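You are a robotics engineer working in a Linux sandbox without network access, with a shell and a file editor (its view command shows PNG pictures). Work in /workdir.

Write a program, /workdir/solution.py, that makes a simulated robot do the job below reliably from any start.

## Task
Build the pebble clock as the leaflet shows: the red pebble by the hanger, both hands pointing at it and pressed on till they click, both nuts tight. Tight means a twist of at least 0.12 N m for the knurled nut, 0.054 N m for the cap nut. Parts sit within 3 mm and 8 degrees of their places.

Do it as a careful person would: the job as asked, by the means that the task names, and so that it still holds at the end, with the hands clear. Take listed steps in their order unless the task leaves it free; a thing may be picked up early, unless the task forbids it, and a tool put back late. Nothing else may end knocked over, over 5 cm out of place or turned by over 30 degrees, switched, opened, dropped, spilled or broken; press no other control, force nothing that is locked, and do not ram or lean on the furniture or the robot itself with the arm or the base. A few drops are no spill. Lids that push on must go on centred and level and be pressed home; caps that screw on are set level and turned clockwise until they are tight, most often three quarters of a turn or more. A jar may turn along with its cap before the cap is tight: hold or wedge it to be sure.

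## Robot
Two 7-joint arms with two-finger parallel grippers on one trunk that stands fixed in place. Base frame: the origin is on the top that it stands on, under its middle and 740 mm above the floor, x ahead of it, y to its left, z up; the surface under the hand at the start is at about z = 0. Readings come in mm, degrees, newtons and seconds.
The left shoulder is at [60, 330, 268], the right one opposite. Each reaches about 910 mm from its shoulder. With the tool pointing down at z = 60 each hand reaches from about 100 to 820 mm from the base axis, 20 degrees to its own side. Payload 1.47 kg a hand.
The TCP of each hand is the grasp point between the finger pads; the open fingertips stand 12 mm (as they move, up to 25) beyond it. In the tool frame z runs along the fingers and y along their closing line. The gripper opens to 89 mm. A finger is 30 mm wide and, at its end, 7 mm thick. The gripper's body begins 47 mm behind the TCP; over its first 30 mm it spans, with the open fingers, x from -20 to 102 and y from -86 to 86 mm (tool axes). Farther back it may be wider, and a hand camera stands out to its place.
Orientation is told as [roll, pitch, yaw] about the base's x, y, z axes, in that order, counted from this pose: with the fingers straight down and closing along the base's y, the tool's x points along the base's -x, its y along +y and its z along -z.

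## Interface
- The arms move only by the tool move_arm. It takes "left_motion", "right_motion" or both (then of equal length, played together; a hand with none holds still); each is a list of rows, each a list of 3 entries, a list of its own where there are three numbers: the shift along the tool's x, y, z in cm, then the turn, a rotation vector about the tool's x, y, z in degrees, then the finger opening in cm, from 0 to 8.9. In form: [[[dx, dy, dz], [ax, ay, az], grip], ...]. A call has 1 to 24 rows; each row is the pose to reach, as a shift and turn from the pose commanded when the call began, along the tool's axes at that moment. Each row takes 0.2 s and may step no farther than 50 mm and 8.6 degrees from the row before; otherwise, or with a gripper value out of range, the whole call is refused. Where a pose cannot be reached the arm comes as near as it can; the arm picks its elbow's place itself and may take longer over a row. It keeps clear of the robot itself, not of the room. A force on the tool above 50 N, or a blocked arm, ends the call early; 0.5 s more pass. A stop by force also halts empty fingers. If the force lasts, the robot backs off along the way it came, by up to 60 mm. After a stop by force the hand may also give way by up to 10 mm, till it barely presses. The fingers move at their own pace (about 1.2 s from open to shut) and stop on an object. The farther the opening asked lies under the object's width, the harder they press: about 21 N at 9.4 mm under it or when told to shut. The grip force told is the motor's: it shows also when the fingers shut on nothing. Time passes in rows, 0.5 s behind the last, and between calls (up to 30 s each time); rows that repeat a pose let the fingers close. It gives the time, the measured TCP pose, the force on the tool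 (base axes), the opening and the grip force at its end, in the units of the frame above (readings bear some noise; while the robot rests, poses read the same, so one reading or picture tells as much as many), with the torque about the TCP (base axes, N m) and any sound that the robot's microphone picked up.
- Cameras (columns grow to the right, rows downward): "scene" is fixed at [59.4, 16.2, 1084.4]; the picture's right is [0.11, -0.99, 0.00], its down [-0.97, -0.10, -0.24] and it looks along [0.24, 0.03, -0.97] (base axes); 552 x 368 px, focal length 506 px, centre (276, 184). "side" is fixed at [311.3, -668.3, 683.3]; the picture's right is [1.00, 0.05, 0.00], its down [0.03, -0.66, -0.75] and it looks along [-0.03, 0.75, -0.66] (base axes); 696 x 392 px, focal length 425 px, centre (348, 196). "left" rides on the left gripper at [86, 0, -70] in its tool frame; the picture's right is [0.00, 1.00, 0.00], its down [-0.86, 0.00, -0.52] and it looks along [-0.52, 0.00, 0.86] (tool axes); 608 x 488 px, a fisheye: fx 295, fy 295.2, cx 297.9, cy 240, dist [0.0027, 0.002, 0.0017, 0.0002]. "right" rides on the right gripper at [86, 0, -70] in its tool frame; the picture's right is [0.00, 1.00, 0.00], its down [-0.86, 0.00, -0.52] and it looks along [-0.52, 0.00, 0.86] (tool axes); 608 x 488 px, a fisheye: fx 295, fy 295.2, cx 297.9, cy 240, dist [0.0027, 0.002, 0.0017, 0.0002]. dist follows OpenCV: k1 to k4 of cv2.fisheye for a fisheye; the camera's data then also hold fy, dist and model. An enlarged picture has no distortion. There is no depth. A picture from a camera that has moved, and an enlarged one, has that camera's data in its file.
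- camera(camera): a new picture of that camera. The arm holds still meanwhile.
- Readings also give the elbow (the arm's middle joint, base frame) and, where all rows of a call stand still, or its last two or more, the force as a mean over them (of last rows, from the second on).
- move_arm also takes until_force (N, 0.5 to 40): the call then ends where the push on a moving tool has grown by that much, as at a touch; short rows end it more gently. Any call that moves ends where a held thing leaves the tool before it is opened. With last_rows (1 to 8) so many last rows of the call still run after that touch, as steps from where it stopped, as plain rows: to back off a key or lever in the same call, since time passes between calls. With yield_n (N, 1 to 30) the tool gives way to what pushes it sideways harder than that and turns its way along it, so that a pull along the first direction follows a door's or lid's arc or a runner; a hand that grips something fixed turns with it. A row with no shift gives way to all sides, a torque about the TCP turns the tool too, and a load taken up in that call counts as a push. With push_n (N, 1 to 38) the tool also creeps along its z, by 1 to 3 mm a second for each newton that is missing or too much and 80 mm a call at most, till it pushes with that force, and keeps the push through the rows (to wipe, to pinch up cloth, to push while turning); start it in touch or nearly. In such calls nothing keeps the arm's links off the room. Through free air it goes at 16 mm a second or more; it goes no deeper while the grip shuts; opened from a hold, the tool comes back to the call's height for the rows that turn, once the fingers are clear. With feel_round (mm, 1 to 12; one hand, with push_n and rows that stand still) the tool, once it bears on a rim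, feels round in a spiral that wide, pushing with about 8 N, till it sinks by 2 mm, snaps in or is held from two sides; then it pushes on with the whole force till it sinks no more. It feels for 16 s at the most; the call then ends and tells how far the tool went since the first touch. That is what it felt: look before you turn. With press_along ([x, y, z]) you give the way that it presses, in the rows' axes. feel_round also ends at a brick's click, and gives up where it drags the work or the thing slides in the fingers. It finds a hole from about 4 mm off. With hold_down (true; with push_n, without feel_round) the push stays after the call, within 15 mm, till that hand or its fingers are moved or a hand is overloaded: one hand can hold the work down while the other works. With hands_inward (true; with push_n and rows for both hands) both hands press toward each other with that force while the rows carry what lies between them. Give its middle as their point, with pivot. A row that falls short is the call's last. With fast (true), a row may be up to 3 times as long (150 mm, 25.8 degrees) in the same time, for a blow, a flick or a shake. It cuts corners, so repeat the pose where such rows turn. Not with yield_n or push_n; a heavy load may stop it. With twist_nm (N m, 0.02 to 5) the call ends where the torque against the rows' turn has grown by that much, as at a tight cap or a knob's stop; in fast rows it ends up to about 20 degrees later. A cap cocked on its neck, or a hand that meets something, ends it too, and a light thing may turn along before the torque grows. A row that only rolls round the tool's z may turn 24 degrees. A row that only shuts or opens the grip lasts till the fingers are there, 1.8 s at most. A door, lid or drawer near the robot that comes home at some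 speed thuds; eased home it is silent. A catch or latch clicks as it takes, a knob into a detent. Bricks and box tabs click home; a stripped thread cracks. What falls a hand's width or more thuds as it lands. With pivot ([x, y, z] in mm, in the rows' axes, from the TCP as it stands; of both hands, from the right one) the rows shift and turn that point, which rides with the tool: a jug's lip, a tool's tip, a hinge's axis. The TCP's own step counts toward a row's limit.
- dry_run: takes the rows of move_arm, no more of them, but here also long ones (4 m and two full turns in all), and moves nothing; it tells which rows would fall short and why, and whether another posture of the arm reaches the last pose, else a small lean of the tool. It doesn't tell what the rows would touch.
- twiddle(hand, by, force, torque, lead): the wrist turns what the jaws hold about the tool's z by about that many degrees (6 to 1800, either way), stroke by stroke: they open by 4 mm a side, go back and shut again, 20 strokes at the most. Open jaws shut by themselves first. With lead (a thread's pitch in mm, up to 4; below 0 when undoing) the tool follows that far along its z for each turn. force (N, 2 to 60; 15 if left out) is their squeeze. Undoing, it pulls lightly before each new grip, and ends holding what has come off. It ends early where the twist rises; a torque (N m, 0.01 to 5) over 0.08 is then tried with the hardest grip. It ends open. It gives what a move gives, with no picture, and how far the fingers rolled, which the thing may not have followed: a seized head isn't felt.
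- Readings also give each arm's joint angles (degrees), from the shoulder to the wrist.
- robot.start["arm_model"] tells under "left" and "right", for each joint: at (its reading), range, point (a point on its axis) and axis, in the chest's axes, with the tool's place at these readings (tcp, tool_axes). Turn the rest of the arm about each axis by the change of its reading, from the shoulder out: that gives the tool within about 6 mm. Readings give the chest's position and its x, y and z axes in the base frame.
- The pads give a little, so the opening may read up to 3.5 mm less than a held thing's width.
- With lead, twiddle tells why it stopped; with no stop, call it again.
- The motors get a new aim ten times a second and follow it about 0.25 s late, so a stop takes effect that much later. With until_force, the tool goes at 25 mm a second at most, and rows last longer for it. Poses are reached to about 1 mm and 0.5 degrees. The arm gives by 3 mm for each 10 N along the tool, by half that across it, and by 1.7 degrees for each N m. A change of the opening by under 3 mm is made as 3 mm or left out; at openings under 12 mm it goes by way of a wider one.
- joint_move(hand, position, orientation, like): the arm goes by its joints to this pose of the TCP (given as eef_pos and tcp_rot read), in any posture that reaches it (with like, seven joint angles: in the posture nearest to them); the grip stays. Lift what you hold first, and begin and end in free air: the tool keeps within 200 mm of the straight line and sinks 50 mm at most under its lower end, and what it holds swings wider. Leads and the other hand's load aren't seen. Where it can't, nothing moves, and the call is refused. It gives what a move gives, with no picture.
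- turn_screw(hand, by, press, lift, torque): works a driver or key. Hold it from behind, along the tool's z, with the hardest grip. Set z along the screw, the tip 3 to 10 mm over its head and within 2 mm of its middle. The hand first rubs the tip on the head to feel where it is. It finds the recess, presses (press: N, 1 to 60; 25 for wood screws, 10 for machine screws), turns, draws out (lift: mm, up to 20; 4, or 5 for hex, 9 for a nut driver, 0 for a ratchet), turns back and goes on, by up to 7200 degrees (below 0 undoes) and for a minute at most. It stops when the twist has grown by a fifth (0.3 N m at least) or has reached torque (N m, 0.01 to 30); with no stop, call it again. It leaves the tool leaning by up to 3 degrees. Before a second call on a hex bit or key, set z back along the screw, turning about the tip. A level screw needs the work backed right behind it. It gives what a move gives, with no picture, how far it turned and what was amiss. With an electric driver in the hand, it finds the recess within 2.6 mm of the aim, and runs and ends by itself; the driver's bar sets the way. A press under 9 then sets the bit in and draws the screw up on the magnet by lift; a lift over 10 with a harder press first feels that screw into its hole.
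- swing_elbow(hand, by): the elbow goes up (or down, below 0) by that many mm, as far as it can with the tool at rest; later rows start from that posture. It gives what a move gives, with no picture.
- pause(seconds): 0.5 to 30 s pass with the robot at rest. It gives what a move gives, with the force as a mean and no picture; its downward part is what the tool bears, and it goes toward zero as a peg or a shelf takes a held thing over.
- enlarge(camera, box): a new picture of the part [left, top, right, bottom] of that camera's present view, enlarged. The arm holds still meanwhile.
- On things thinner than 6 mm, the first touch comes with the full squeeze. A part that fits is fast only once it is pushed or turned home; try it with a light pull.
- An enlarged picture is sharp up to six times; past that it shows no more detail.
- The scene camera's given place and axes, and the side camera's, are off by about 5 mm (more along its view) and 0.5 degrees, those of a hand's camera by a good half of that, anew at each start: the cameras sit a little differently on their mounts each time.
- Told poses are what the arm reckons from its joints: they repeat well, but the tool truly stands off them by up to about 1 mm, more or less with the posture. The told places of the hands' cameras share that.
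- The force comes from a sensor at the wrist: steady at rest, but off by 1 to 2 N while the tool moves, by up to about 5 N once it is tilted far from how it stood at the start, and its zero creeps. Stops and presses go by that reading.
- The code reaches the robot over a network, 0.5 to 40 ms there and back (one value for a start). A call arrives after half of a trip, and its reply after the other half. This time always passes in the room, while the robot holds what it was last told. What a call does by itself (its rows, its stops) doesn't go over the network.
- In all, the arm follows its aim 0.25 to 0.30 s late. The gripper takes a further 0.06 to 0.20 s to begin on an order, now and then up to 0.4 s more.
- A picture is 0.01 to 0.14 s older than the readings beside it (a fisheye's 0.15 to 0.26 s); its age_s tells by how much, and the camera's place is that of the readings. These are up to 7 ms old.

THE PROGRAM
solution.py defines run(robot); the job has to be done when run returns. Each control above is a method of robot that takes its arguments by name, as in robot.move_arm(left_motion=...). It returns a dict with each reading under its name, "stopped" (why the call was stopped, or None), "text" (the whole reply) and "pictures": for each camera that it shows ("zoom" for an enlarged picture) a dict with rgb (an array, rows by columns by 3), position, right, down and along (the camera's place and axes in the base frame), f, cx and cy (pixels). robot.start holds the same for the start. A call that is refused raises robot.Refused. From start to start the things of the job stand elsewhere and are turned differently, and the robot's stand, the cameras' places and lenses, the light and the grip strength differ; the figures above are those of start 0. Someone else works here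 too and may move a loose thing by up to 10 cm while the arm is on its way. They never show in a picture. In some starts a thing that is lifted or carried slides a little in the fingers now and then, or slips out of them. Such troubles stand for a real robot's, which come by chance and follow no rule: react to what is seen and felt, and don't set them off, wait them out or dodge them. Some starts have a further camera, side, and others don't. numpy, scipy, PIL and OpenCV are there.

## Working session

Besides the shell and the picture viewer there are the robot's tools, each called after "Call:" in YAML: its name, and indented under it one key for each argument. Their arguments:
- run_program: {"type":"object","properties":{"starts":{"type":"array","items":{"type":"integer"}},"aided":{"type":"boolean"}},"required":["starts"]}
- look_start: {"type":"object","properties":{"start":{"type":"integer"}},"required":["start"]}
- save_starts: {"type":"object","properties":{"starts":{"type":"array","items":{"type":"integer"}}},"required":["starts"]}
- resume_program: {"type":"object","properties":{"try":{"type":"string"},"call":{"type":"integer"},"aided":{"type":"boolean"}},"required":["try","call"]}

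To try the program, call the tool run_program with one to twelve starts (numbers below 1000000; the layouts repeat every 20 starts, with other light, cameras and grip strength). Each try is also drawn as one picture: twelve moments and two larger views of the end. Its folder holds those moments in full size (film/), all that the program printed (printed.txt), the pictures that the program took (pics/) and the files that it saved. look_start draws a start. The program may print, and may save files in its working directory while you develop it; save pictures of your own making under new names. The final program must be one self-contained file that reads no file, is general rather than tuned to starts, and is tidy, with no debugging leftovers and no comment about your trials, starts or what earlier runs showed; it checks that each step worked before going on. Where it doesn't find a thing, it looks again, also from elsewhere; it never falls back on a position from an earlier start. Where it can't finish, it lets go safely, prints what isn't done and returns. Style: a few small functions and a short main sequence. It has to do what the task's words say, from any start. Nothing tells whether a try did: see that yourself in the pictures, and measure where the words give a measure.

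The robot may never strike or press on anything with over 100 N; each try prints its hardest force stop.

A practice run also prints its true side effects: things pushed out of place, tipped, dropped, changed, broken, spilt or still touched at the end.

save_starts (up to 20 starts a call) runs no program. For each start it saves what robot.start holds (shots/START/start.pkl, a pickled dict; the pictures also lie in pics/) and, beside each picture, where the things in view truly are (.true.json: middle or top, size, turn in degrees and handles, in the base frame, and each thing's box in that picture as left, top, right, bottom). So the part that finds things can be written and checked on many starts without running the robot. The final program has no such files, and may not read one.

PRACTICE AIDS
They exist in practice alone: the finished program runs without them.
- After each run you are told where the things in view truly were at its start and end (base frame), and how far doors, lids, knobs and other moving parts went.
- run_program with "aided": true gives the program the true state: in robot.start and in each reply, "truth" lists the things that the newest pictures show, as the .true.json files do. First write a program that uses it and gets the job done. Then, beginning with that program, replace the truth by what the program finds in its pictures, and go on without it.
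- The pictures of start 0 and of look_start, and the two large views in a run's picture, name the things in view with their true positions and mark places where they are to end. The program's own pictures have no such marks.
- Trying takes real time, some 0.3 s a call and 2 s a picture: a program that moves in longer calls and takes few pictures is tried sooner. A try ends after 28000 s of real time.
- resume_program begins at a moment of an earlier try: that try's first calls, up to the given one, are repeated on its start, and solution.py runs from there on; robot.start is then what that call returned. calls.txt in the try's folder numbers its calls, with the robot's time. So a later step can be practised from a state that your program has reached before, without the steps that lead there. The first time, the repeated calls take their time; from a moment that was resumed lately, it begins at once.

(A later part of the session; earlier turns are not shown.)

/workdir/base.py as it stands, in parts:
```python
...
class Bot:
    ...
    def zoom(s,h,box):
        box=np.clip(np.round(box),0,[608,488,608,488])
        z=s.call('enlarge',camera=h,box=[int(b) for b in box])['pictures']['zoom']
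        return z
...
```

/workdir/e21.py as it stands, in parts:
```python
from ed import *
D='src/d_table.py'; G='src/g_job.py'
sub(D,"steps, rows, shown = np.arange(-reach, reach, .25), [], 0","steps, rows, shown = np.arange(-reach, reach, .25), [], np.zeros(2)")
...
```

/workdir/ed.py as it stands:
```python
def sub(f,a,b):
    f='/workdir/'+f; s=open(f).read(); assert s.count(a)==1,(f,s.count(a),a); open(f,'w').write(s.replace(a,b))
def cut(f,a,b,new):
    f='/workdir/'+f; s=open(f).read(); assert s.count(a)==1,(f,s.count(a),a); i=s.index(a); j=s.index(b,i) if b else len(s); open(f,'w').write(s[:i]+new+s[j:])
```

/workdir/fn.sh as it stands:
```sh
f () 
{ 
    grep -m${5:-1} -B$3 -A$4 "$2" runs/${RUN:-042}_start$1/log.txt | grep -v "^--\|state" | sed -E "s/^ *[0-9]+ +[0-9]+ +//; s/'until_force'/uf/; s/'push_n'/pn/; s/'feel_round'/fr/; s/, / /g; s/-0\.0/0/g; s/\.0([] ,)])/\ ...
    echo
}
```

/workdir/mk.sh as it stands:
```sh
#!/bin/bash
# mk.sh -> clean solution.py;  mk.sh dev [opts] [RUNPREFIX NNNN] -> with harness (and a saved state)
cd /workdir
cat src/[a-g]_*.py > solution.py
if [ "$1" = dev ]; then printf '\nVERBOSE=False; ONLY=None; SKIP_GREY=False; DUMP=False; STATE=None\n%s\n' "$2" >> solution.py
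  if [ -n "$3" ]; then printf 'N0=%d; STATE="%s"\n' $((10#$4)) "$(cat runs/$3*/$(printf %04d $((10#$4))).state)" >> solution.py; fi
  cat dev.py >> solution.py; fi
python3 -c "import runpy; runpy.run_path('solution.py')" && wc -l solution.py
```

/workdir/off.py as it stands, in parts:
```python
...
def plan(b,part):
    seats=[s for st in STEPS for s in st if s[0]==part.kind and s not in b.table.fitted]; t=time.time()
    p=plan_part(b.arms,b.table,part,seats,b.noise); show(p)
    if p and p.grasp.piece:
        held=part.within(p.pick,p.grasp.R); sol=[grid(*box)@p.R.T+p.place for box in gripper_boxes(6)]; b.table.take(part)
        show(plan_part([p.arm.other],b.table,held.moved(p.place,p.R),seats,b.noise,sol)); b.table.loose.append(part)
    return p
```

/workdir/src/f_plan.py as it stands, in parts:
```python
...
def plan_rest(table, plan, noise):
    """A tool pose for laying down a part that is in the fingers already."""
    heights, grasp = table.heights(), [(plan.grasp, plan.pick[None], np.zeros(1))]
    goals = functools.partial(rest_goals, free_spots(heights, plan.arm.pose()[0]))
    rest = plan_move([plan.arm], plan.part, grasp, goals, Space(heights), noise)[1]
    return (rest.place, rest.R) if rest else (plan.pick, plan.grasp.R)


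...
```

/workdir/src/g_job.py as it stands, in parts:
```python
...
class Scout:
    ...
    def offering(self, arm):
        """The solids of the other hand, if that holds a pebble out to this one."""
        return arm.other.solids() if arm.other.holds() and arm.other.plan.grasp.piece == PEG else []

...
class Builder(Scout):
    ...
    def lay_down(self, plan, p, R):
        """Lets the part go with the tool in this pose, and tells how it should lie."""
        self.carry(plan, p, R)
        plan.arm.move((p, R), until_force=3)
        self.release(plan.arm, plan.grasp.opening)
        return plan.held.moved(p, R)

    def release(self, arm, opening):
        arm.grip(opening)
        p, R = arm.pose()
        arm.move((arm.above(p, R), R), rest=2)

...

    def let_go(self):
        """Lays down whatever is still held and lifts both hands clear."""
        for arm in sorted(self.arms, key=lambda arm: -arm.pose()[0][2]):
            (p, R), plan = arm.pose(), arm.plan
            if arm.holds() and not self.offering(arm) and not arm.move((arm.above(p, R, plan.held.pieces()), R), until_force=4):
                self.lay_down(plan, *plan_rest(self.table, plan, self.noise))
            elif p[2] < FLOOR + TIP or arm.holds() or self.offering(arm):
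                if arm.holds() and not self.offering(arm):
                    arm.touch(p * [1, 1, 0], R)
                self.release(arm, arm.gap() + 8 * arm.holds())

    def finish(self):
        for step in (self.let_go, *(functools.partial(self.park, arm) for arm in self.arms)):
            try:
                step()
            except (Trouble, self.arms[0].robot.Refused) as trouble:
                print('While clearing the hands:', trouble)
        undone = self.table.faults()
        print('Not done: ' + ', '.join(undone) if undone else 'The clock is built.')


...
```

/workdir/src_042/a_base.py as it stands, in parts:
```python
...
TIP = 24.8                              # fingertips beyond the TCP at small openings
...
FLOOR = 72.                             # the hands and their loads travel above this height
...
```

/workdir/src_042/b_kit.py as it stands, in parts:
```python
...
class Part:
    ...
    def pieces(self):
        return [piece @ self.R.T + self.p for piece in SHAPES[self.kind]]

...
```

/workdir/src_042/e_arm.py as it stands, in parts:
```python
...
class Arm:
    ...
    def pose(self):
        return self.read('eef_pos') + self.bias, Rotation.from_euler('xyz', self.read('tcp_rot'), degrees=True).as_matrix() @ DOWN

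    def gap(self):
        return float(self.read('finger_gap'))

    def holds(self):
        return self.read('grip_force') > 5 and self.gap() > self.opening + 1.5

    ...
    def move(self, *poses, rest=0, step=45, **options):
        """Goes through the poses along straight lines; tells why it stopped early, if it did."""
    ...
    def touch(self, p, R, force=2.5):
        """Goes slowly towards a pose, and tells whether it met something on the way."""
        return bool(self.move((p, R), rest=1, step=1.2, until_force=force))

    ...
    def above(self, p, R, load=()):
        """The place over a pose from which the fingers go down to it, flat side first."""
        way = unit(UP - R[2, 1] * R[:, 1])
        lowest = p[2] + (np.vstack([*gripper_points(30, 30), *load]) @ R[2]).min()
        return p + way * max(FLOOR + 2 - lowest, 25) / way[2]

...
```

View /tmp/m.png

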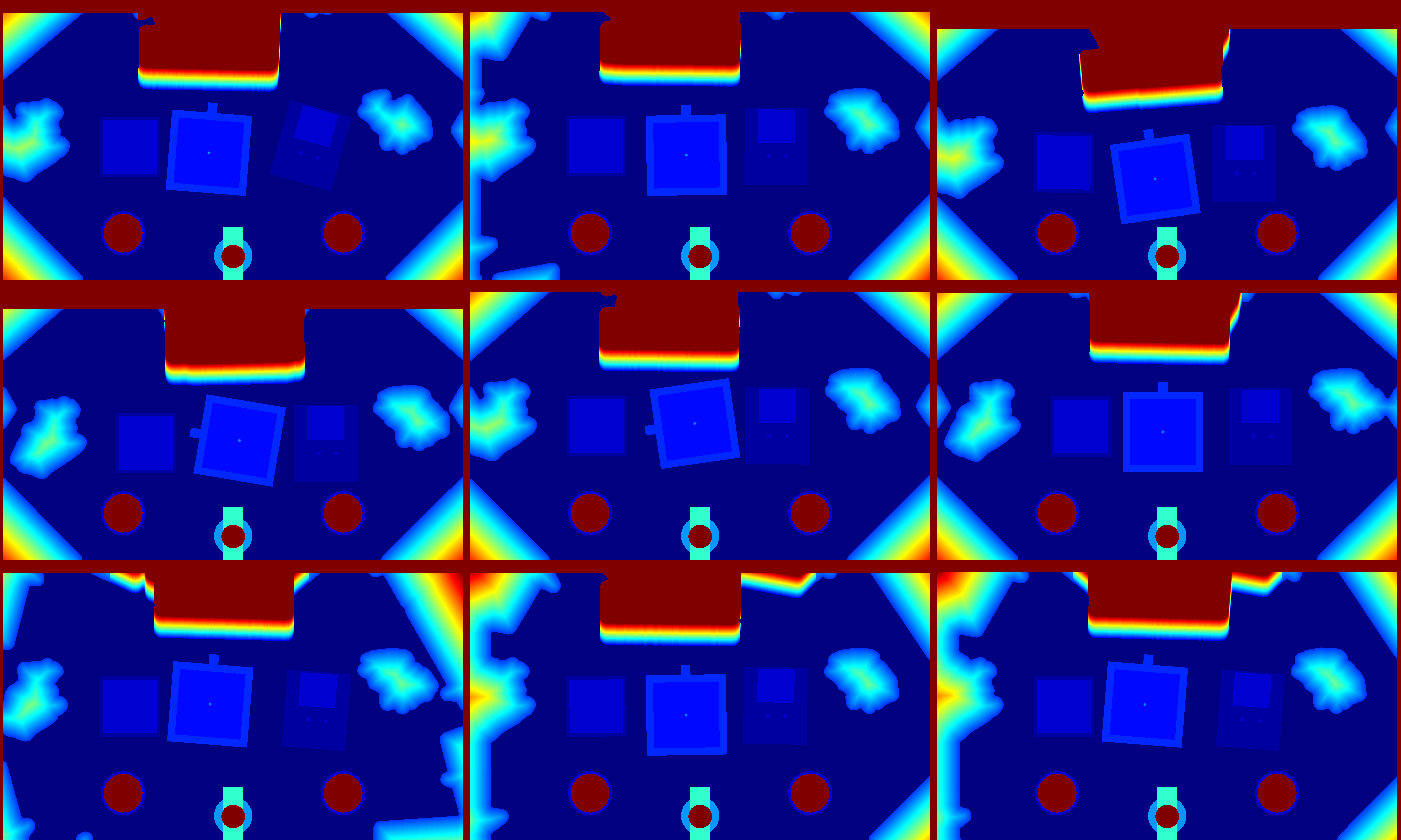

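```bash
cd /workdir && python3 - <<'E'
from ed import *
cut('src/g_job.py','    def let_go(self):','        undone =','''    def set_down(self, arm):
        """Lowers a held part till it bears on something, lets go and lifts the hand clear."""
        p, R = arm.pose()
        if arm.holds() and not self.offering(arm):
            arm.touch(p * [1, 1, 0], R)
        if p[2] < FLOOR + TIP or arm.holds() or self.offering(arm):
            self.release(arm, arm.gap() + 8 * arm.holds())

    def let_go(self):
        """Frees both hands; a part that can be lifted goes to a free spot."""
        for arm in sorted(self.arms, key=lambda arm: -arm.pose()[0][2]):
            (p, R), plan = arm.pose(), arm.plan
            if arm.holds() and not self.offering(arm) and not arm.move((arm.above(p, R, plan.held.pieces()), R), until_force=4):
                self.lay_down(plan, *plan_rest(self.table, plan, self.noise))
            else:
                self.set_down(arm)

    def finish(self):
        steps = [functools.partial(step, arm) for step in (self.set_down, self.park) for arm in self.arms]
        for step in (self.let_go, *steps):
            try:
                step()
            except (Trouble, self.arms[0].robot.Refused) as trouble:
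                print('While clearing the hands:', trouble)
''')
E
grep -n -m1 -B32 "out of reach" runs/042_start5/log.txt | grep -v " q #" | sed -E "s/^[0-9]+[-:] *[0-9]+ +[0-9]+ +//; s/, / /g" | cut -c1-200
```

```text
inspect #661 grey p [256.3 14.9 93.4] t0 h176 n 14 sc 0.89 fill 1.00 OK ('d' [0.7 0.1 0.0] [0.0 -0.0 1.0]) | true d[-0.4 -1.7 0.5] t1 y176.0
#666 l 12 {'until_force': 2.5} [257.1 15.0 61.7] [0.0 0.0 128.0] F [0.7 -0.3 1.4] g21.1/24  STOP12 touch
#667 l 5 {'push_n': 10} [257.3 14.8 61.6] [0.0 0.0 128.0] F [-0.7 1.1 8.0] g21.1/24 
#668 l 5 {'push_n': 1} [257.1 14.9 62.0] [0.0 0.0 128.0] F [0.7 -0.2 1.1] g21.1/23 
#669 l 1 {} [257.1 14.9 61.9] [0.0 0.0 128.0] F [0.6 -0.2 1.3] g29.6/0 
dial [311.9 53.6 0.0] 4.8 ('true' [311.6 53.7] 5.0)
inspect #672 grey p [256.1 14.7 43.0] t0 h176 n 75 sc 0.90 fill 1.00 OK ('d' [-0.0 -0.7 0.0] [-1.0 0.0 -2.0]) | true d[0.1 -1.0 0.2] t0 y173.0
FITTED grey p [256.1 14.1 43.0] t1 h173 13
state 672
PLAN hour h [199.2 -107.7 4.9] t0 h10 l yaw -148 lean 0 roll 0 off 10.7 depth 1.2 w 14.9 hold 1.2 -> [0.0 0.0] [302.0 49.0 71.0] yaw -153 tip 0 t0 short 0.0 cost [32.3] 2.5s
inspect #676 hour h [199.2 -107.7 4.9] t0 h10 n 124 sc 0.75 fill 0.94 OK ('d' [0.2 0.0 -0.2] [-0.0 0.0 -0.0]) | true d[-0.4 -1.1 -0.3] t0 y-80.0
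#678 l 3 {'until_force': 4} [190.3 -113.2 28.6] [-0.0 -0.0 -148.0] F [0.7 -0.3 0.9] g23.5/0 [z5.0 t0 y-80.0]
#679 l 1 {} [190.3 -113.2 28.6] [0.0 -0.0 -148.0] F [0.8 -0.1 1.2] g13.9/22 [z5.0 t0 y-80.0]
#680 l 3 {'until_force': 6} [189.9 -113.5 102.3] [-0.0 -0.0 -148.0] F [0.9 -0.3 0.9] g13.9/22 [z79.0 t0 y-80.0]
dial [312.4 52.9 0.0] 4.8 ('true' [311.6 53.7] 5.0)
inspect #685 hour h [311.5 53.1 78.1] t1 h5 n 59 sc 0.87 fill 0.99 OK ('d' [-0.5 0.3 -0.0] [-0.0 0.0 0.0]) | true d[-0.5 -1.0 -0.8] t0 y-85.0
#687 l 8 {'until_force': 2} [306.1 43.5 94.4] [-0.0 -0.0 -153.0] F [0.8 0.0 1.4] g13.9/22 [z71.0 t1 y-85.0] STOP6 touch
gauge [-0.3 -0.2 -0.5]
#693 l 22 {'until_force': 2.5} [303.2 48.3 80.0] [-0.0 -0.0 -153.0] F [0.5 0.0 1.2] g13.9/22 [z56.0 t1 y-85.0] STOP17 touch
#694 l 5 {'push_n': 4} [303.2 48.1 80.0] [-0.0 0.0 -153.0] F [-1.1 1.4 6.1] g13.9/22 [z56.0 t1 y-85.0]
#695 l 9 {'until_force': 2.5} [303.1 48.1 80.0] [-0.0 -0.0 -153.0] F [0.4 0.0 1.4] g13.9/22 [z56.0 t1 y-85.0] STOP3 touch
#696 l 5 {'push_n': 8 'feel_round': 2.5} [302.1 48.6 72.0] [-0.0 0.0 -152.0] F [0.3 -0.3 2.2] g13.9/22 [z49.0 t1 y-84.0] the left : [-0.9 0.5 -7.8] STOP5 it sank and bears again or is held from two si
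#697 l 2 {'until_force': 2.5} [302.4 48.5 72.1] [-0.0 0.0 -152.0] F [0.6 -0.2 1.3] g13.9/22 [z49.0 t1 y-84.0] STOP2 touch
inspect #698 hour h [311.5 53.1 48.2] t0 h5 n 3 sc 0.00 fill -1.00 NO ('d' [0.0 0.0 0.0] [0.0 0.0 0.0]) | true d[-0.2 -1.4 -0.7] t1 y-84.0
#699 l 5 {'push_n': 12} [302.5 48.2 71.7] [-0.0 0.0 -152.0] F [-2.8 3.2 11.0] g13.9/22 [z48.0 t0 y-84.0]
#700 l 5 {'push_n': 16} [302.2 47.8 71.2] [-0.0 0.0 -152.0] F [-3.9 4.7 15.3] g13.9/22 [z48.0 t0 y-84.0]
#701 l 5 {'push_n': 20} [302.7 48.3 68.0] [-0.0 0.0 -152.0] F [-4.6 5.8 17.6] g13.9/22 [z48.0 t0 y-84.0]
#702 l 5 {'push_n': 1} [303.1 48.3 69.1] [-0.0 0.0 -152.0] F [0.7 -0.1 0.8] g13.9/22 [z49.0 t0 y-85.0]
#703 l 1 {} [303.1 48.3 69.1] [-0.0 0.0 -152.0] F [0.9 -0.2 0.9] g24.5/0 [z48.0 t4 y-86.0]
dial [312.1 53.3 0.0] 4.9 ('true' [311.6 53.7] 5.0)
inspect #706 hour h [312.1 53.3 47.5] t0 h5 n 105 sc 0.83 fill 0.95 OK ('d' [-0.6 -0.5 0.8] [-0.0 -0.0 -1.0]) | true d[-0.2 -1.0 0.4] t4 y-86.0
state 706
287:Looking again: a part is out of reach
```

```bash
cd /workdir && ./mk.sh dev "" 042_start5 706
```

```text
1708 solution.py
```

Call:
resume_program:
  try: "042_start5"
  call: 706
  aided: true

```text
start 5: the program ran to its end; ended at 1534 s after 122 calls; force stops 0; side effects: none; picture: runs/043_start5/film.png
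truly, at the start (base frame, mm): clock dial middle [326.0, 55.0, 33.0], turned -85.0 degrees; pegged pebble middle [349.0, -200.0, 24.0], turned -152.0 degrees; pegged pebble middle [264.0, 366.0, 23.0], turned 85.0 degrees; pegged pebble middle [264.0, 310.0, 23.0], turned -155.0 degrees; pegged pebble middle [349.0, -260.0, 24.0], turned 14.0 degrees; pegged pebble middle [264.0, 254.0, 23.0], turned 43.0 degrees; pegged pebble middle [320.0, 366.0, 23.0], turned -129.0 degrees; pegged pebble middle [444.0, -192.0, 14.0], turned -139.0 degrees; pegged pebble middle [320.0, 310.0, 23.0], turned -136.0 degrees; pegged pebble middle [320.0, 254.0, 23.0], turned 129.0 degrees; pegged pebble middle [496.0, -234.0, 14.0], turned -3.0 degrees; pegged pebble middle [376.0, 366.0, 23.0], turned 177.0 degrees; pegged pebble middle [376.0, 310.0, 23.0], turned -177.0 degrees; knurled nut middle [290.0, -208.0, 18.0], turned 90.0 degrees; hour hand middle [215.0, -104.0, 5.0], turned -80.0 degrees; minute hand middle [230.0, -367.0, 5.0], turned 173.0 degrees
truly, at the end (base frame, mm): clock dial middle [325.0, 53.0, 33.0], turned -85.0 degrees; pegged pebble middle [378.0, 59.0, 38.0], turned 179.0 degrees; pegged pebble middle [373.0, 24.0, 37.0], turned 100.0 degrees; pegged pebble middle [272.0, 109.0, 37.0], turned -156.0 degrees; pegged pebble middle [316.0, -16.0, 38.0], turned 29.0 degrees; pegged pebble middle [367.0, 91.0, 37.0], turned 44.0 degrees; pegged pebble middle [339.0, 114.0, 37.0], turned -97.0 degrees; pegged pebble middle [305.0, 119.0, 38.0], turned -141.0 degrees; pegged pebble middle [349.0, -4.0, 37.0], turned 176.0 degrees; pegged pebble middle [283.0, -9.0, 37.0], turned 133.0 degrees; pegged pebble middle [243.0, 46.0, 38.0], turned -177.0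 degrees; pegged pebble middle [256.0, 14.0, 37.0], turned 170.0 degrees; pegged pebble middle [252.0, 93.0, 43.0], turned -140.0 degrees; knurled nut middle [311.0, 52.0, 38.0], turned 105.0 degrees; hour hand middle [326.0, 53.0, 48.0], turned -85.0 degrees; minute hand middle [334.0, 55.0, 57.0], turned -83.0 degrees
The clock is built. x1
 953  1534 end
```

```bash
cd /workdir && cat runs/043_start5/log.txt | grep -v " q #" | sed -E "s/^ *[0-9]+ +[0-9]+ +//; s/, / /g; s/-0\.0/0/g; s/\.0([] ,)])/\1/g" | cut -c1-190 | head -70; grep FITTED runs/042_start5/log.txt | head -14
```

```text
state 708
dial [310.9 51.4 0] 5 ('true' [310.6 52.7] 5)
#714 l 7 {'until_force': 2.5} [311.2 50.5 77.6] [0 0 0] F [0.3 -0.1 1.3] g8.5/0  STOP6 touch
#715 l 5 {'push_n': 14} [311.4 49.9 77.4] [0 0 0] F [-2.9 2.4 14.5] g8.8/0 
#716 l 5 {'push_n': 19} [311.6 49.5 77.3] [0 0 0] F [-4.4 4 19.1] g9.2/1 
#717 l 5 {'push_n': 24} [311.9 49.4 77.3] [0 0 0] F [-6.1 5.5 24.2] g9.2/2 
#718 l 5 {'push_n': 30} [312 49.3 77.2] [0 0 0] F [-7.2 5.9 28.4] g9.2/2 
#719 l 5 {'push_n': 1} [311.6 51.2 78.4] [0 0 0] F [0.8 -0.4 0.9] g8.5/0 
dial [310.8 51.7 0] 5 ('true' [310.6 52.7] 5)
inspect #723 hour h [310.8 51.7 47.5] t1 h5 n 15 sc 0.91 fill 0.85 OK ('d' [0.1 -0.1 1.9] [0 0 2]) | true d[0.1 -0.6 1.5] t0 y-85.0
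FITTED hour h [310.9 51.6 49.4] t1 h7 14
state 723
PLAN minute [231.8 -345.2 4.7] t0 h-97 r yaw -119 lean -28 roll 0 off 12.5 depth 2 w 14.9 hold 2 -> [0 0] [311 52 83] yaw -18 tip 28 t0 short 0 cost [68.5] 3.1s
route l [311 51 103] [260 560 300] [[311 103 103] [272 485 300]]
inspect #730 minute [231.8 -345.2 4.7] t0 h-97 n 114 sc 0.69 fill 0.97 OK ('d' [0.1 -0.4 -0.1] [1 0 -1]) | true d[-1.3 -1.7 -1] t0 y173.0
#733 r 3 {'until_force': 4} [232 -345.8 30.1] [0 -28 -119] F [1.7 -1.4 0.8] g24.1/0 [z5 t0 y173]
#734 r 1 {} [232 -345.8 30.1] [0 -28 -119] F [1.5 -1.4 1.1] g13.9/25 [z5 t0 y173]
#735 r 3 {'until_force': 6} [231.4 -345.2 105.8] [0 -28 -119] F [1.3 -1.1 0.8] g13.9/24 [z80 t0 y173]
dial [312 51.5 0] 5.1 ('true' [310.6 52.7] 5)
inspect #739 minute [311.2 51.1 83.2] t2 h4 n 20 sc 0.67 fill 0.97 OK ('d' [1 -0.2 0] [0 0 2]) | true d[0.7 -0.9 -1] t0 y-85.0
#741 r 8 {'until_force': 2} [313.6 56.9 96.7] [-1 -30 -15] F [0.7 0.1 1.3] g13.9/24 [z72 t2 y-82] STOP6 touch
gauge [0.5 -0.1 -0.2]
#745 r 15 {'until_force': 2.5} [313 51.6 96.8] [-1 -30 -15] F [0.7 0.2 1.6] g13.9/26 [z72 t2 y-82] STOP5 touch
#746 r 5 {'push_n': 4} [312.1 52.1 94.2] [0 -30 -15] F [0 2.9 1.2] g13.9/25 [z69 t1 y-82]
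#747 r 11 {'until_force': 2.5} [311.9 52.1 92.7] [-1 -30 -15] F [0.6 2.9 -0.1] g13.9/26 [z68 t1 y-82] STOP3 touch
#748 r 5 {'push_n': 8 'feel_round': 2.5} [312.1 51.9 83.9] [0 -30 -15] F [0.4 0.2 7.8] g13.9/25 [z59 t1 y-83] the right : [-0.1 -0.3 0]
#749 r 2 {'until_force': 2.5} [312.1 51.8 84] [0 -30 -15] F [0.6 0.8 2.6] g13.9/25 [z59 t1 y-83] STOP2 touch
inspect #750 minute [311.7 51.6 58] t0 h5 n 5 sc 0.00 fill -1.00 NO ('d' [0 0 0] [0 0 0]) | true d[1 -1.5 -1] t1 y-83.0
#751 r 5 {'push_n': 12} [312.4 52.6 83.9] [0 -30 -15] F [-0.9 -2.8 12.2] g13.9/25 [z58 t1 y-83]
#752 r 5 {'push_n': 16} [312.2 52.7 83.7] [0 -30 -15] F [-1 -3 15.6] g13.9/25 [z58 t1 y-83]
#753 r 5 {'push_n': 20} [312.4 52.3 81.5] [0 -30 -15] F [-2.6 -6.6 18.5] g13.9/25 [z57 t0 y-83] heard: snap
#754 r 5 {'push_n': 1} [312.4 52.2 81.6] [0 -30 -15] F [0.2 0.4 1] g13.9/25 [z57 t0 y-83]
#755 r 1 {} [312.4 52.2 81.5] [0 -30 -15] F [1 0.1 1.2] g24.1/0 [z57 t0 y-83]
dial [311.6 51.5 0] 5.1 ('true' [310.6 52.7] 5)
inspect #758 minute [311.6 51.5 57.3] t0 h5 n 26 sc 0.82 fill 1.00 OK ('d' [0.1 0.2 -0.7] [0 1 2]) | true d[0.9 -0.8 -0.7] t0 y-83.0
FITTED minute [311.6 51.6 56.6] t1 h6 15
state 758
PLAN cap nu [306.4 -243.9 12.5] t0 h153 r yaw -134 lean -20 roll -0 off 12.5 depth 2 w 13.8 hold 2.1 -> None [547 -393 31] yaw -134 tip 20 t0 short 0 cost [inf 29.5] 2.6s
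inspect #761 cap nu [306.4 -243.9 12.5] t0 h153 n 53 sc 0.76 fill 0.97 OK ('d' [0.1 -0.7 0] [0 0 -1]) | true none
#763 r 3 {'until_force': 4} [304.2 -247 38.2] [0 -20 -134] F [1.1 -0.9 0.7] g24.1/0 
#764 r 1 {} [304.2 -247 38.2] [0 -20 -134] F [0.8 -0.9 0.8] g15.0/27 
#765 r 3 {'until_force': 6} [303.8 -247.3 104.7] [0 -20 -134] F [1.4 -0.7 0.4] g15.0/27 
route r [304 -247 105] [547 -393 104] [[305 -250 175] [488 -360 175]]
#769 r 2 {'until_force': 3} [547.4 -393.1 30.6] [0 -20 -134] F [1.5 -0.7 0.6] g15.0/27 
#770 r 1 {} [547.4 -393.1 30.5] [0 -20 -134] F [1.5 -0.6 0.7] g22.8/0 
locate brass [550 -390 5] 3 r [('knu' 0 0.32) ('cap' 0.8 0.81)] -> cap nu [550 -390.6 4.2] t0 h134 | true none 9s
state 782
PLAN cap nu [550 -390.6 4.2] t0 h134 r yaw -162 lean 0 roll -0 off 0 depth 1.2 w 13.8 hold 1.4 -> [0 0] [312 51 90] yaw -162 tip 0 t0 short 0 cost [28.8] 2.7s
inspect #786 cap nu [550 -390.6 4.2] t0 h134 n 54 sc 0.62 fill 0.97 OK ('d' [-0.1 -0.5 0] [0 0 0]) | true none
#791 r 3 {'until_force': 4} [549.2 -391.7 27.8] [0 0 -162] F [0.8 0 0.5] g23.1/0 
#792 r 1 {} [549.2 -391.7 27.7] [0 0 -162] F [0.9 0.1 0.4] g13.9/25 
#793 r 3 {'until_force': 6} [550.1 -390.9 102.4] [0 0 -162] F [1 0.2 0] g13.9/25 
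route r [550 -391 102] [312 51 115] [[430 -325 102] [311 -104 115]]
dial [310.6 51.6 0] 5 ('true' [310.6 52.7] 5)
inspect #798 cap nu [313.5 51.5 92] t0 h134 n 25 sc 0.74 fill 0.95 OK ('d' [-0.6 0.3 0] [0 0 0]) | true none
#803 r 8 {'until_force': 2} [312 46.8 94.2] [0 0 -162] F [0.8 0 1.4] g13.9/25  STOP6 touch
gauge [-0.4 -0.1 -0.6]
#809 r 8 {'until_force': 2.5} [309.3 51.7 93.5] [0 0 -162] F [0.7 0.1 0.6] g13.9/25  STOP5 touch
#810 r 5 {'push_n': 4} [309.3 51.7 93.5] [0 0 -162] F [0.1 -0.9 2.8] g13.9/25 
#811 r 0 {'by': 540} [310.9 52.1 93.2] [0 0 -162] F [1 0.3 0.4] g22.4/0  fingers rolled: 540 strokes: 5
#813 r 0 {'by': 540} [310.8 52.3 88.2] [0 0 -162] F [0.8 0 0.4] g22.1/0  fingers rolled: 540 strokes: 5
#816 r 0 {'by': 540} [311 52.2 89.7] [0 -1 -162] F [0.8 0.1 0] g22.1/0  fingers rolled: 540 strokes: 5
#821 r 0 {'by': 540} [310.9 52.2 89.1] [0 0 -161] F [0.4 -0.2 0.3] g22.4/0  fingers rolled: 495 strokes: 6 stopped: the twist at the wrist rose to the torque asked for
dial [310.4 51.2 0] 5 ('true' [310.6 51.7] 5)
inspect #825 cap nu [310.4 51.2 66.5] t0 h0 n 42 sc 0.63 fill 0.93 OK ('d' [0.2 -0.1 0.4] [1 0 -3]) | true d[-15.4 -2 18.9] t0 y-85.0
FITTED cap nu [310.6 51 66.9] t1 h-3 16
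The clock is built.
end
 472   599 FITTED knurle [311.5, 52.9, 38.9] t0 h-0 1
 571   727 FITTED black  [242.9, 46.8, 42.8] t1 h-176 2
 601   765 FITTED red pe [378.5, 58.4, 42.6] t0 h-179 3
 626   797 FITTED black  [316.0, -15.8, 43.0] t0 h29 4
 658   837 FITTED black  [306.5, 120.4, 42.6] t1 h-141 5
 690   879 FITTED grey p [282.2, -8.8, 43.4] t0 h134 6
 719   912 FITTED grey p [366.7, 91.1, 43.0] t0 h44 7
 751   948 FITTED grey p [272.5, 108.0, 43.2] t1 h-157 8
 780   979 FITTED grey p [372.9, 23.7, 43.4] t0 h99 9
 809  1016 FITTED grey p [340.4, 113.8, 43.0] t0 h-98 10
 852  1063 FITTED grey p [349.8, -1.7, 43.1] t0 h171 11
 884  1099 FITTED grey p [250.6, 82.1, 43.2] t1 h-158 12
 914  1135 FITTED grey p [256.1, 14.1, 43.0] t1 h173 13
```

View /workdir/runs/043_start5/film.png

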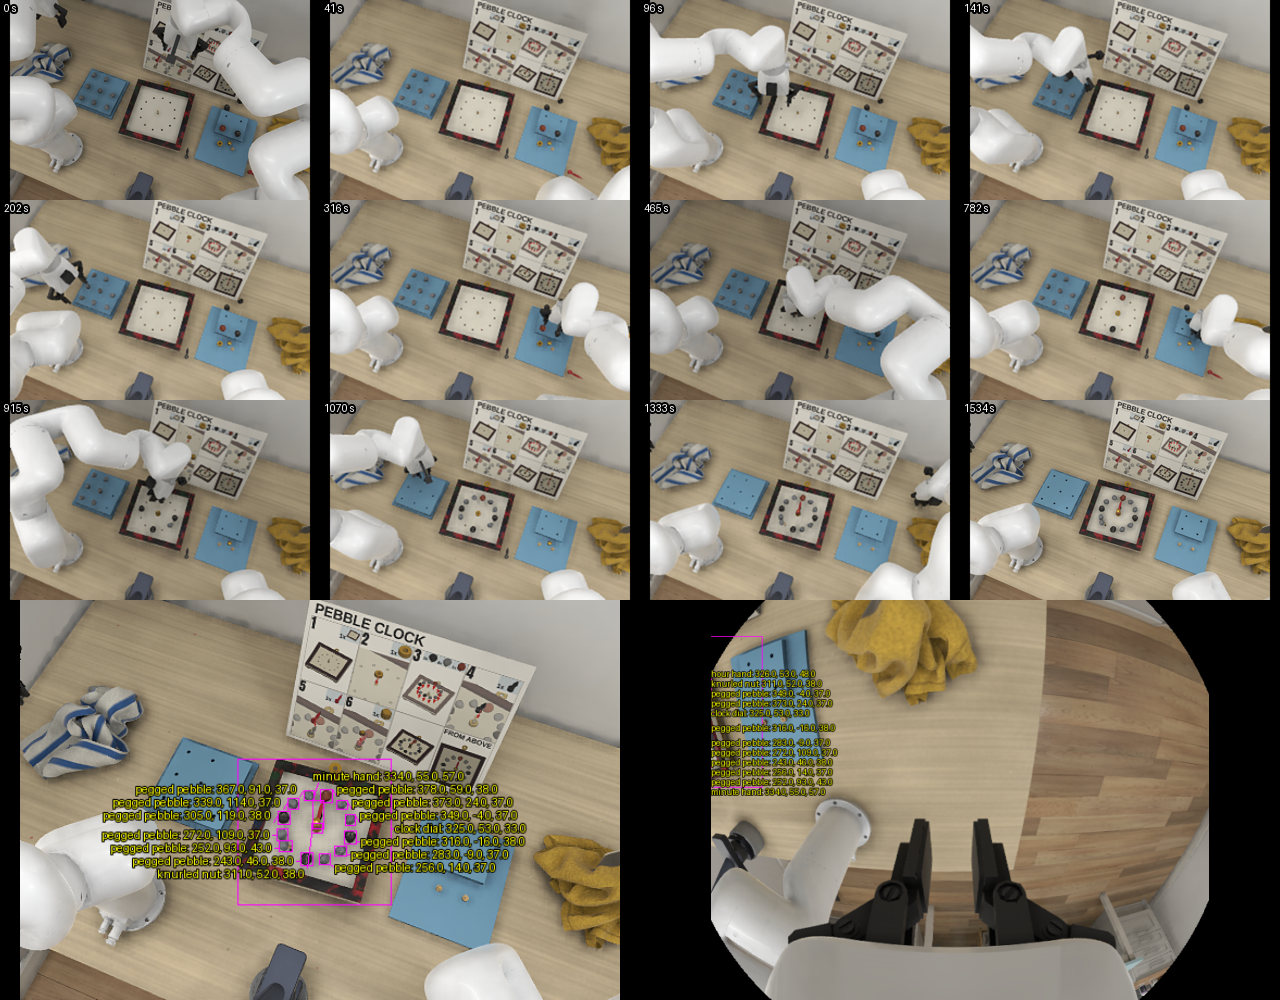

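```bash
cd /workdir && . ./fn.sh; RUN=042 W=200 f 5 'FITTED grey p .250.6' 16 14 1; grep -h "locate" runs/042_start5/log.txt | tail -32 | head -8 | cut -c1-200; grep -h strays runs/042_start5/log.txt | head -8; ls runs/042_start5/ | grep "^06[3-9]\|^07[0-4]"
```

```text
PLAN grey p [376.2 309.3 29.1] t0 h-178 l yaw 48 lean 0 roll 0 off 0 depth 7.2 w 21.3 hold 5 -> [-59 34] [250 83 61] yaw 63 tip 0 t0 short 0 cost [9] 3.8s
inspect #622 grey p [376.2 309.3 29.1] t0 h-178 n 72 sc 0.78 fill 1.00 OK ('d' [0 0.2 0.1] [0 0 0]) | true d[0.2 -0.5 0.3] t0 y-177.0
#627 l 3 {uf: 4} [375.5 310.2 45.9] [0 0 48] F [0.7 -0.1 0.7] g29.9/0 
#628 l 1 {} [375.4 310.2 45.8] [0 0 48] F [0.8 -0.1 0.9] g20.7/23 
#629 l 3 {uf: 6} [375.6 310.5 110.8] [0 0 48] F [0.9 -0.2 0.8] g20.7/22 
dial [312.2 53.8 0] 4.8 ('true' [311.6 53.7] 5)
inspect #633 grey p [250.9 81.6 93] t0 h-163 n 9 sc 0.00 fill -1.00 NO ('d' [0 0 0] [0 0 0]) | true d[-0.1 -1.4 0.1] t1 y-162.0
#638 l 12 {uf: 2.5} [249.8 82.5 69.1] [0 0 63] F [0.3 -0.3 1.2] g20.7/23  STOP6 touch
#639 l 5 {pn: 4} [249.7 82.7 67.4] [0 0 63] F [0.8 0 0.7] g20.7/23 
#640 l 8 {uf: 2.5} [249.5 82.5 60] [0 0 63] F [1.1 -0.1 1.3] g20.4/23  STOP8 touch
#641 l 5 {pn: 10} [249.7 82.3 59.9] [0 0 63] F [-1.6 3.2 9.6] g20.4/23 
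#642 l 5 {pn: 1} [249.6 82.4 60.9] [0 0 63] F [0.7 -0.3 0.8] g20.4/23 
#643 l 1 {} [249.7 82.4 60.9] [0 0 63] F [0.7 -0.3 1.1] g29.9/0 
dial [312.1 53.7 0] 4.9 ('true' [311.6 53.7] 5)
inspect #646 grey p [250.6 82.6 43] t0 h-163 n 69 sc 0.79 fill 1.00 OK ('d' [0.1 -0.5 0.2] [0 -1 5]) | true d[-0.3 -0.9 0.3] t0 y-158.0
FITTED grey p [250.6 82.1 43.2] t1 h-158 12
PLAN grey p [376.1 365.4 29.2] t0 h176 l yaw -232 lean 0 roll 0 off 0 depth 7.2 w 21.3 hold 3.4 -> [-59 -34] [257 15 61] yaw -232 tip 0 t0 short 0 cost [15.2] 2.5s
inspect #649 grey p [376.1 365.4 29.2] t0 h176 n 70 sc 0.84 fill 1.00 OK ('d' [-0.2 0 0.1] [0 0 0]) | true d[0 -0.7 0.4] t0 y177.0
#654 l 3 {uf: 4} [376 365.5 47.5] [0 0 128] F [0.9 0 0.8] g29.9/0 
#655 l 1 {} [376.1 365.5 47.6] [0 0 128] F [1.1 0.2 1] g21.1/24 
#656 l 3 {uf: 6} [375.9 365.4 111.3] [0 0 128] F [0.7 -0.2 0.5] g21.1/24 
dial [311.9 53.4 0] 4.8 ('true' [311.6 53.7] 5)
inspect #661 grey p [256.3 14.9 93.4] t0 h176 n 14 sc 0.89 fill 1.00 OK ('d' [0.7 0.1 0] [0 0 1]) | true d[-0.4 -1.7 0.5] t1 y176.0
#666 l 12 {uf: 2.5} [257.1 15 61.7] [0 0 128] F [0.7 -0.3 1.4] g21.1/24  STOP12 touch
#667 l 5 {pn: 10} [257.3 14.8 61.6] [0 0 128] F [-0.7 1.1 8] g21.1/24 
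#668 l 5 {pn: 1} [257.1 14.9 62] [0 0 128] F [0.7 -0.2 1.1] g21.1/23 
#669 l 1 {} [257.1 14.9 61.9] [0 0 128] F [0.6 -0.2 1.3] g29.6/0 
dial [311.9 53.6 0] 4.8 ('true' [311.6 53.7] 5)
inspect #672 grey p [256.1 14.7 43] t0 h176 n 75 sc 0.90 fill 1.00 OK ('d' [0 -0.7 0] [-1 0 -2]) | true d[0.1 -1 0.2] t0 y173.0

 303   355 locate dark [441.0, -195.0, 9.0] 3 r [('bla', 0.82, 0.51), ('gre', 0.65, 0.33), ('hou', 0.0, 0.25)] -> black  [442.3, -193.0, 19.4] t0 h-140 | true d[-1.7, -1.0, 0.5] t0 y-139.0 11s
 313   369 locate dark [492.0, -240.0, 9.0] 3 r [('bla', 0.85, 0.28), ('gre', 0.57, 0.2), ('hou', 0.53, 0.2)] -> black  [492.7, -238.6, 11.0] t119 h-126 | true d[-0.8, -1.1, -0.6] t119 y-3.0 11s
 326   383 locate red [230.0, -364.0, 9.0] 3 r [('red', 0.0, 0.12), ('min', 0.73, 0.7)] -> minute [231.8, -345.2, 4.7] t0 h-97 | true d[-1.0, -1.4, -0.3] t0 y173.0 12s
 505   649 locate dark [550.0, -330.0, 12.0] 3 r [('bla', 0.85, 0.64), ('gre', 0.62, 0.39), ('hou', 0.0, 0.32)] -> black  [546.3, -328.7, 10.6] t111 h-80 | true d[-0.5, -0.1, -0.7] t111 y26.0 11s
1001  1236 locate dark [311.0, 53.0, 48.0] 3 l [('bla', 0.0, 0.31), ('gre', 0.0, 0.3), ('hou', 0.69, 0.74)] -> hour h [311.8, 53.2, 49.2] t0 h4 | true d[0.1, -0.6, 1.2] t4 y-86.0 12s
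1039  1288 locate dark [312.0, 53.0, 48.0] 3 l [('bla', 0.0, 0.26), ('gre', 0.0, 0.26), ('hou', 0.67, 0.71)] -> hour h [311.6, 53.2, 48.2] t0 h4 | true d[-0.1, -0.8, 0.2] t4 y-86.0 11s
1077  1341 locate dark [311.0, 53.0, 48.0] 3 l [('bla', 0.0, 0.29), ('gre', 0.0, 0.29), ('hou', 0.82, 0.7)] -> hour h [311.6, 53.0, 49.8] t6 h4 | true d[-0.1, -0.9, 0.8] t4 y-86.0 13s
1128  1407 locate dark [344.0, 503.0, 9.0] 5 l [('bla', 0.0, 0.04), ('gre', 0.0, 0.04), ('hou', 0.0, 0.08)] -> None  24s
  82   117 strays 60 loose 0 fitted 0
 989  1219 strays 5 loose 2 fitted 13
1028  1272 strays 4 loose 2 fitted 13
1065  1322 strays 4 loose 2 fitted 13
1104  1377 strays 6 loose 2 fitted 13
1165  1458 strays 7 loose 2 fitted 13
1242  1563 strays 5 loose 2 fitted 13
1281  1617 strays 6 loose 2 fitted 13
0633_ins.jpg
0633_ins.pk
0646.state
0646_ins.jpg
0649_ins.jpg
0661_ins.jpg
0672.state
0672_ins.jpg
0676_ins.jpg
0685_ins.jpg
0698_ins.jpg
0698_ins.pk
0706.state
0706_ins.jpg
0734_survey.jpg
0745.state
0745_loc.jpg
```

```bash
cd /workdir && grep -H "snap" runs/0[34]*/log.txt | sed -E "s/runs.//; s/.log.txt: *[0-9]+ +[0-9]+ +#[0-9]+//; s/, / /g" | cut -c1-150 | tail -50
```

```text
030_start12 r 5 {'push_n': 17} [298.0 26.0 70.2] [1.0 1.0 -67.0] F [-4.3 -6.8 14.9] g14.1/25 [z47.0 t1 y-89.0] heard: snap
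030_start12 l 5 {'push_n': 17} [292.4 40.0 85.9] [0.0 0.0 15.0] F [-5.8 3.5 16.8] g8.7/1 [z57.0 t0 y-92.0] heard: snap
030_start18 l 5 {'push_n': 12} [292.8 17.5 72.2] [-0.0 -2.0 158.0] F [-3.7 3.7 11.3] g14.0/24 [z47.0 t4 y-90.0] heard: snap
030_start18 r 5 {'push_n': 12} [312.4 17.9 80.4] [-1.0 -10.0 23.0] F [-0.4 -3.2 9.5] g14.0/25 [z57.0 t0 y-90.0] heard: snap
038_start15 r 5 {'push_n': 20} [311.1 54.2 71.4] [0.0 -10.0 24.0] F [-2.9 -6.8 20.1] g14.0/18 [z47.0 t1 y-88.0] heard: snap
038_start15 r 5 {'push_n': 8 'feel_round': 2.5} [301.8 50.0 83.2] [-2.0 -28.0 26.0] F [1.7 1.5 -0.9] g14.0/18 [z58.0 t2 y-87.0] the right : [-0.3 -0.6
039_start0 l 5 {'push_n': 20} [301.8 72.0 71.4] [0.0 -1.0 108.0] F [-4.9 7.3 21.0] g13.9/19 [z47.0 t1 y-95.0] heard: snap stops so far: 1 the hardest 
039_start13 l 5 {'push_n': 20} [268.6 53.0 71.1] [0.0 -0.0 161.0] F [-6.5 7.9 19.2] g14.1/23 [z47.0 t1 y-86.0] heard: snap
039_start3 l 5 {'push_n': 12} [332.2 72.3 72.8] [-0.0 6.0 -163.0] F [-4.9 2.4 9.6] g14.0/24 [z47.0 t4 y-96.0] heard: snap
039_start3 l 5 {'push_n': 20} [318.7 68.1 77.8] [0.0 2.0 18.0] F [-6.9 5.7 19.7] g14.0/23 [z57.0 t0 y-95.0] heard: snap
039_start4 l 5 {'push_n': 12} [291.7 74.3 71.0] [-0.0 0.0 68.0] F [-3.1 3.9 10.3] g13.9/25 [z47.0 t0 y-90.0] heard: snap
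039_start4 l 5 {'push_n': 16} [296.3 75.6 81.8] [0.0 -10.0 22.0] F [-3.6 5.4 16.1] g13.9/25 [z57.0 t0 y-91.0] heard: snap
039_start6 l 5 {'push_n': 16} [318.1 38.8 69.6] [0.0 -0.0 13.0] F [-5.3 4.6 15.3] g14.1/24 [z46.0 t5 y-97.0] heard: snap
039_start6 r 5 {'push_n': 20} [317.3 39.5 81.7] [0.0 -31.0 12.0] F [-3.8 -8.0 19.6] g14.1/22 [z57.0 t0 y-100.0] heard: snap
042_start0 l 5 {'push_n': 16} [299.7 69.6 70.2] [-0.0 -0.0 107.0] F [-3.5 5.9 16.7] g13.9/17 [z47.0 t4 y-96.0] heard: snap
042_start0 r 5 {'push_n': 16} [287.0 75.7 76.5] [-0.0 2.0 153.0] F [-4.6 -6.7 13.9] g13.9/17 [z58.0 t2 y-95.0] heard: snap
042_start1 l 5 {'push_n': 12} [242.6 87.0 70.7] [1.0 0.0 92.0] F [-3.0 3.5 11.4] g14.1/22 [z47.0 t0 y70.0] heard: snap
042_start1 r 5 {'push_n': 16} [237.3 93.9 80.4] [1.0 -20.0 137.0] F [-3.3 -6.0 16.7] g14.1/21 [z57.0 t1 y69.0] heard: snap
042_start13 l 5 {'push_n': 16} [283.1 47.1 72.0] [-0.0 -11.0 -19.0] F [-3.3 5.8 13.7] g14.1/25 [z47.0 t1 y-86.0] heard: snap
042_start13 r 5 {'push_n': 12} [282.1 50.4 83.1] [-1.0 -28.0 26.0] F [-0.9 -4.5 10.7] g14.1/22 [z57.0 t1 y-87.0] heard: snap
042_start2 r 5 {'push_n': 20} [215.0 48.0 70.3] [0.0 -0.0 -59.0] F [-5.3 -7.2 19.8] g14.0/21 [z47.0 t1 y-82.0] heard: snap
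042_start2 r 5 {'push_n': 16} [225.0 36.5 81.7] [-3.0 -29.0 -10.0] F [-2.5 -7.9 14.2] g14.0/24 [z56.0 t2 y-80.0] heard: snap
042_start7 r 5 {'push_n': 20} [276.8 -19.0 72.2] [1.0 -29.0 -122.0] F [-5.0 -5.5 18.6] g14.1/21 [z47.0 t0 y-10.0] heard: snap
042_start7 r 5 {'push_n': 16} [277.3 -18.9 82.7] [0.0 -29.0 -77.0] F [-3.9 -5.5 13.1] g14.1/24 [z57.0 t0 y-10.0] heard: snap
042_start8 r 5 {'push_n': 16} [308.7 62.3 68.4] [0.0 0.0 -24.0] F [-4.4 -6.8 14.4] g14.0/21 [z48.0 t0 y-91.0] heard: snap
042_start8 r 5 {'push_n': 16} [319.0 57.7 80.9] [-0.0 -35.0 -23.0] F [-2.8 -7.0 15.7] g14.0/25 [z56.0 t4 y-91.0] heard: snap
043_start5 r 5 {'push_n': 20} [312.4 52.3 81.5] [-0.0 -30.0 -15.0] F [-2.6 -6.6 18.5] g13.9/25 [z57.0 t0 y-83.0] heard: snap
```

```bash
cd /workdir && ls runs/043_start5 runs/043_start5/pics | tr '\n' ' '; ls runs/042_start5/pics | sed -n '60,140p' | tr '\n' ' '
```

```text
runs/043_start5: 0708.state 0723.state 0723_ins.jpg 0730_ins.jpg 0739_ins.jpg 0750_ins.jpg 0750_ins.pk 0758.state 0758_ins.jpg 0761_ins.jpg 0782.state 0782_loc.jpg 0786_ins.jpg 0798_ins.jpg 0825_ins.jpg calls.txt film film.png log.txt pics printed.txt solution.py  runs/043_start5/pics: 762_zoom.json 762_zoom.png 763_left.json 763_left.png 764_right.json 764_right.png 769_zoom.json 769_zoom.png 779_zoom.json 779_zoom.png 780_zoom.json 780_zoom.png 787_zoom.json 787_zoom.png 795_zoom.json 795_zoom.png 796_zoom.json 796_zoom.png 808_zoom.json 808_zoom.png 815_zoom.json 815_zoom.png 816_zoom.json 816_zoom.png 819_zoom.json 819_zoom.png 833_zoom.json 833_zoom.png 836_zoom.json 836_zoom.png 840_zoom.json 840_zoom.png 844_zoom.json 844_zoom.png 856_zoom.json 856_zoom.png 857_zoom.json 857_zoom.png 885_zoom.json 885_zoom.png 886_zoom.json 886_zoom.png 1005_zoom.png 1008_zoom.json 1008_zoom.png 1011_zoom.json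 1011_zoom.png 1015_zoom.json 1015_zoom.png 1018_zoom.json 1018_zoom.png 101_zoom.json 101_zoom.png 1021_zoom.json 1021_zoom.png 1024_zoom.json 1024_zoom.png 1029_zoom.json 1029_zoom.png 1032_zoom.json 1032_zoom.png 1035_zoom.json 1035_zoom.png 1038_zoom.json 1038_zoom.png 1044_zoom.json 1044_zoom.png 1047_zoom.json 1047_zoom.png 1050_zoom.json 1050_zoom.png 1053_zoom.json 1053_zoom.png 1056_zoom.json 1056_zoom.png 1059_zoom.json 1059_zoom.png 105_zoom.json 105_zoom.png 1062_zoom.json 1062_zoom.png 1067_zoom.json 1067_zoom.png 1070_zoom.json 1070_zoom.png 1073_zoom.json 1073_zoom.png 1077_zoom.json 1077_zoom.png 1083_zoom.json 1083_zoom.png 1087_zoom.json 1087_zoom.png 108_zoom.json 108_zoom.png 1091_zoom.json 1091_zoom.png 1095_zoom.json 1095_zoom.png 1098_zoom.json 1098_zoom.png 1101_zoom.json 1101_zoom.png 1104_zoom.json 1104_zoom.png 1107_zoom.json 1107_zoom.png 1110_zoom.json 1110_zoom.png 1113_zoom.json 1113_zoom.png 1116_zoom.json 1116_zoom.png 1119_zoom.json 1119_zoom.png 1124_zoom.json 1124_zoom.png 1127_zoom.json 1127_zoom.png 112_zoom.json 112_zoom.png 1130_zoom.json 1130_zoom.png 
```

```bash
cd /workdir && python3 -c "
import cv2,glob,numpy as np
F=sorted(glob.glob('runs/043_start5/pics/*zoom.png'))
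n=[762,769,779,787,795,808,815,819,833,856,857,885]
I=[cv2.putText(cv2.resize(cv2.imread(f'runs/043_start5/pics/{k}_zoom.png'),(350,350)),str(k),(5,20),0,.7,(0,255,0),2) for k in n]
cv2.imwrite('/tmp/m.png',np.vstack([np.hstack(I[k:k+4]) for k in (0,4,8)]))"
```

```text
(no output)
```

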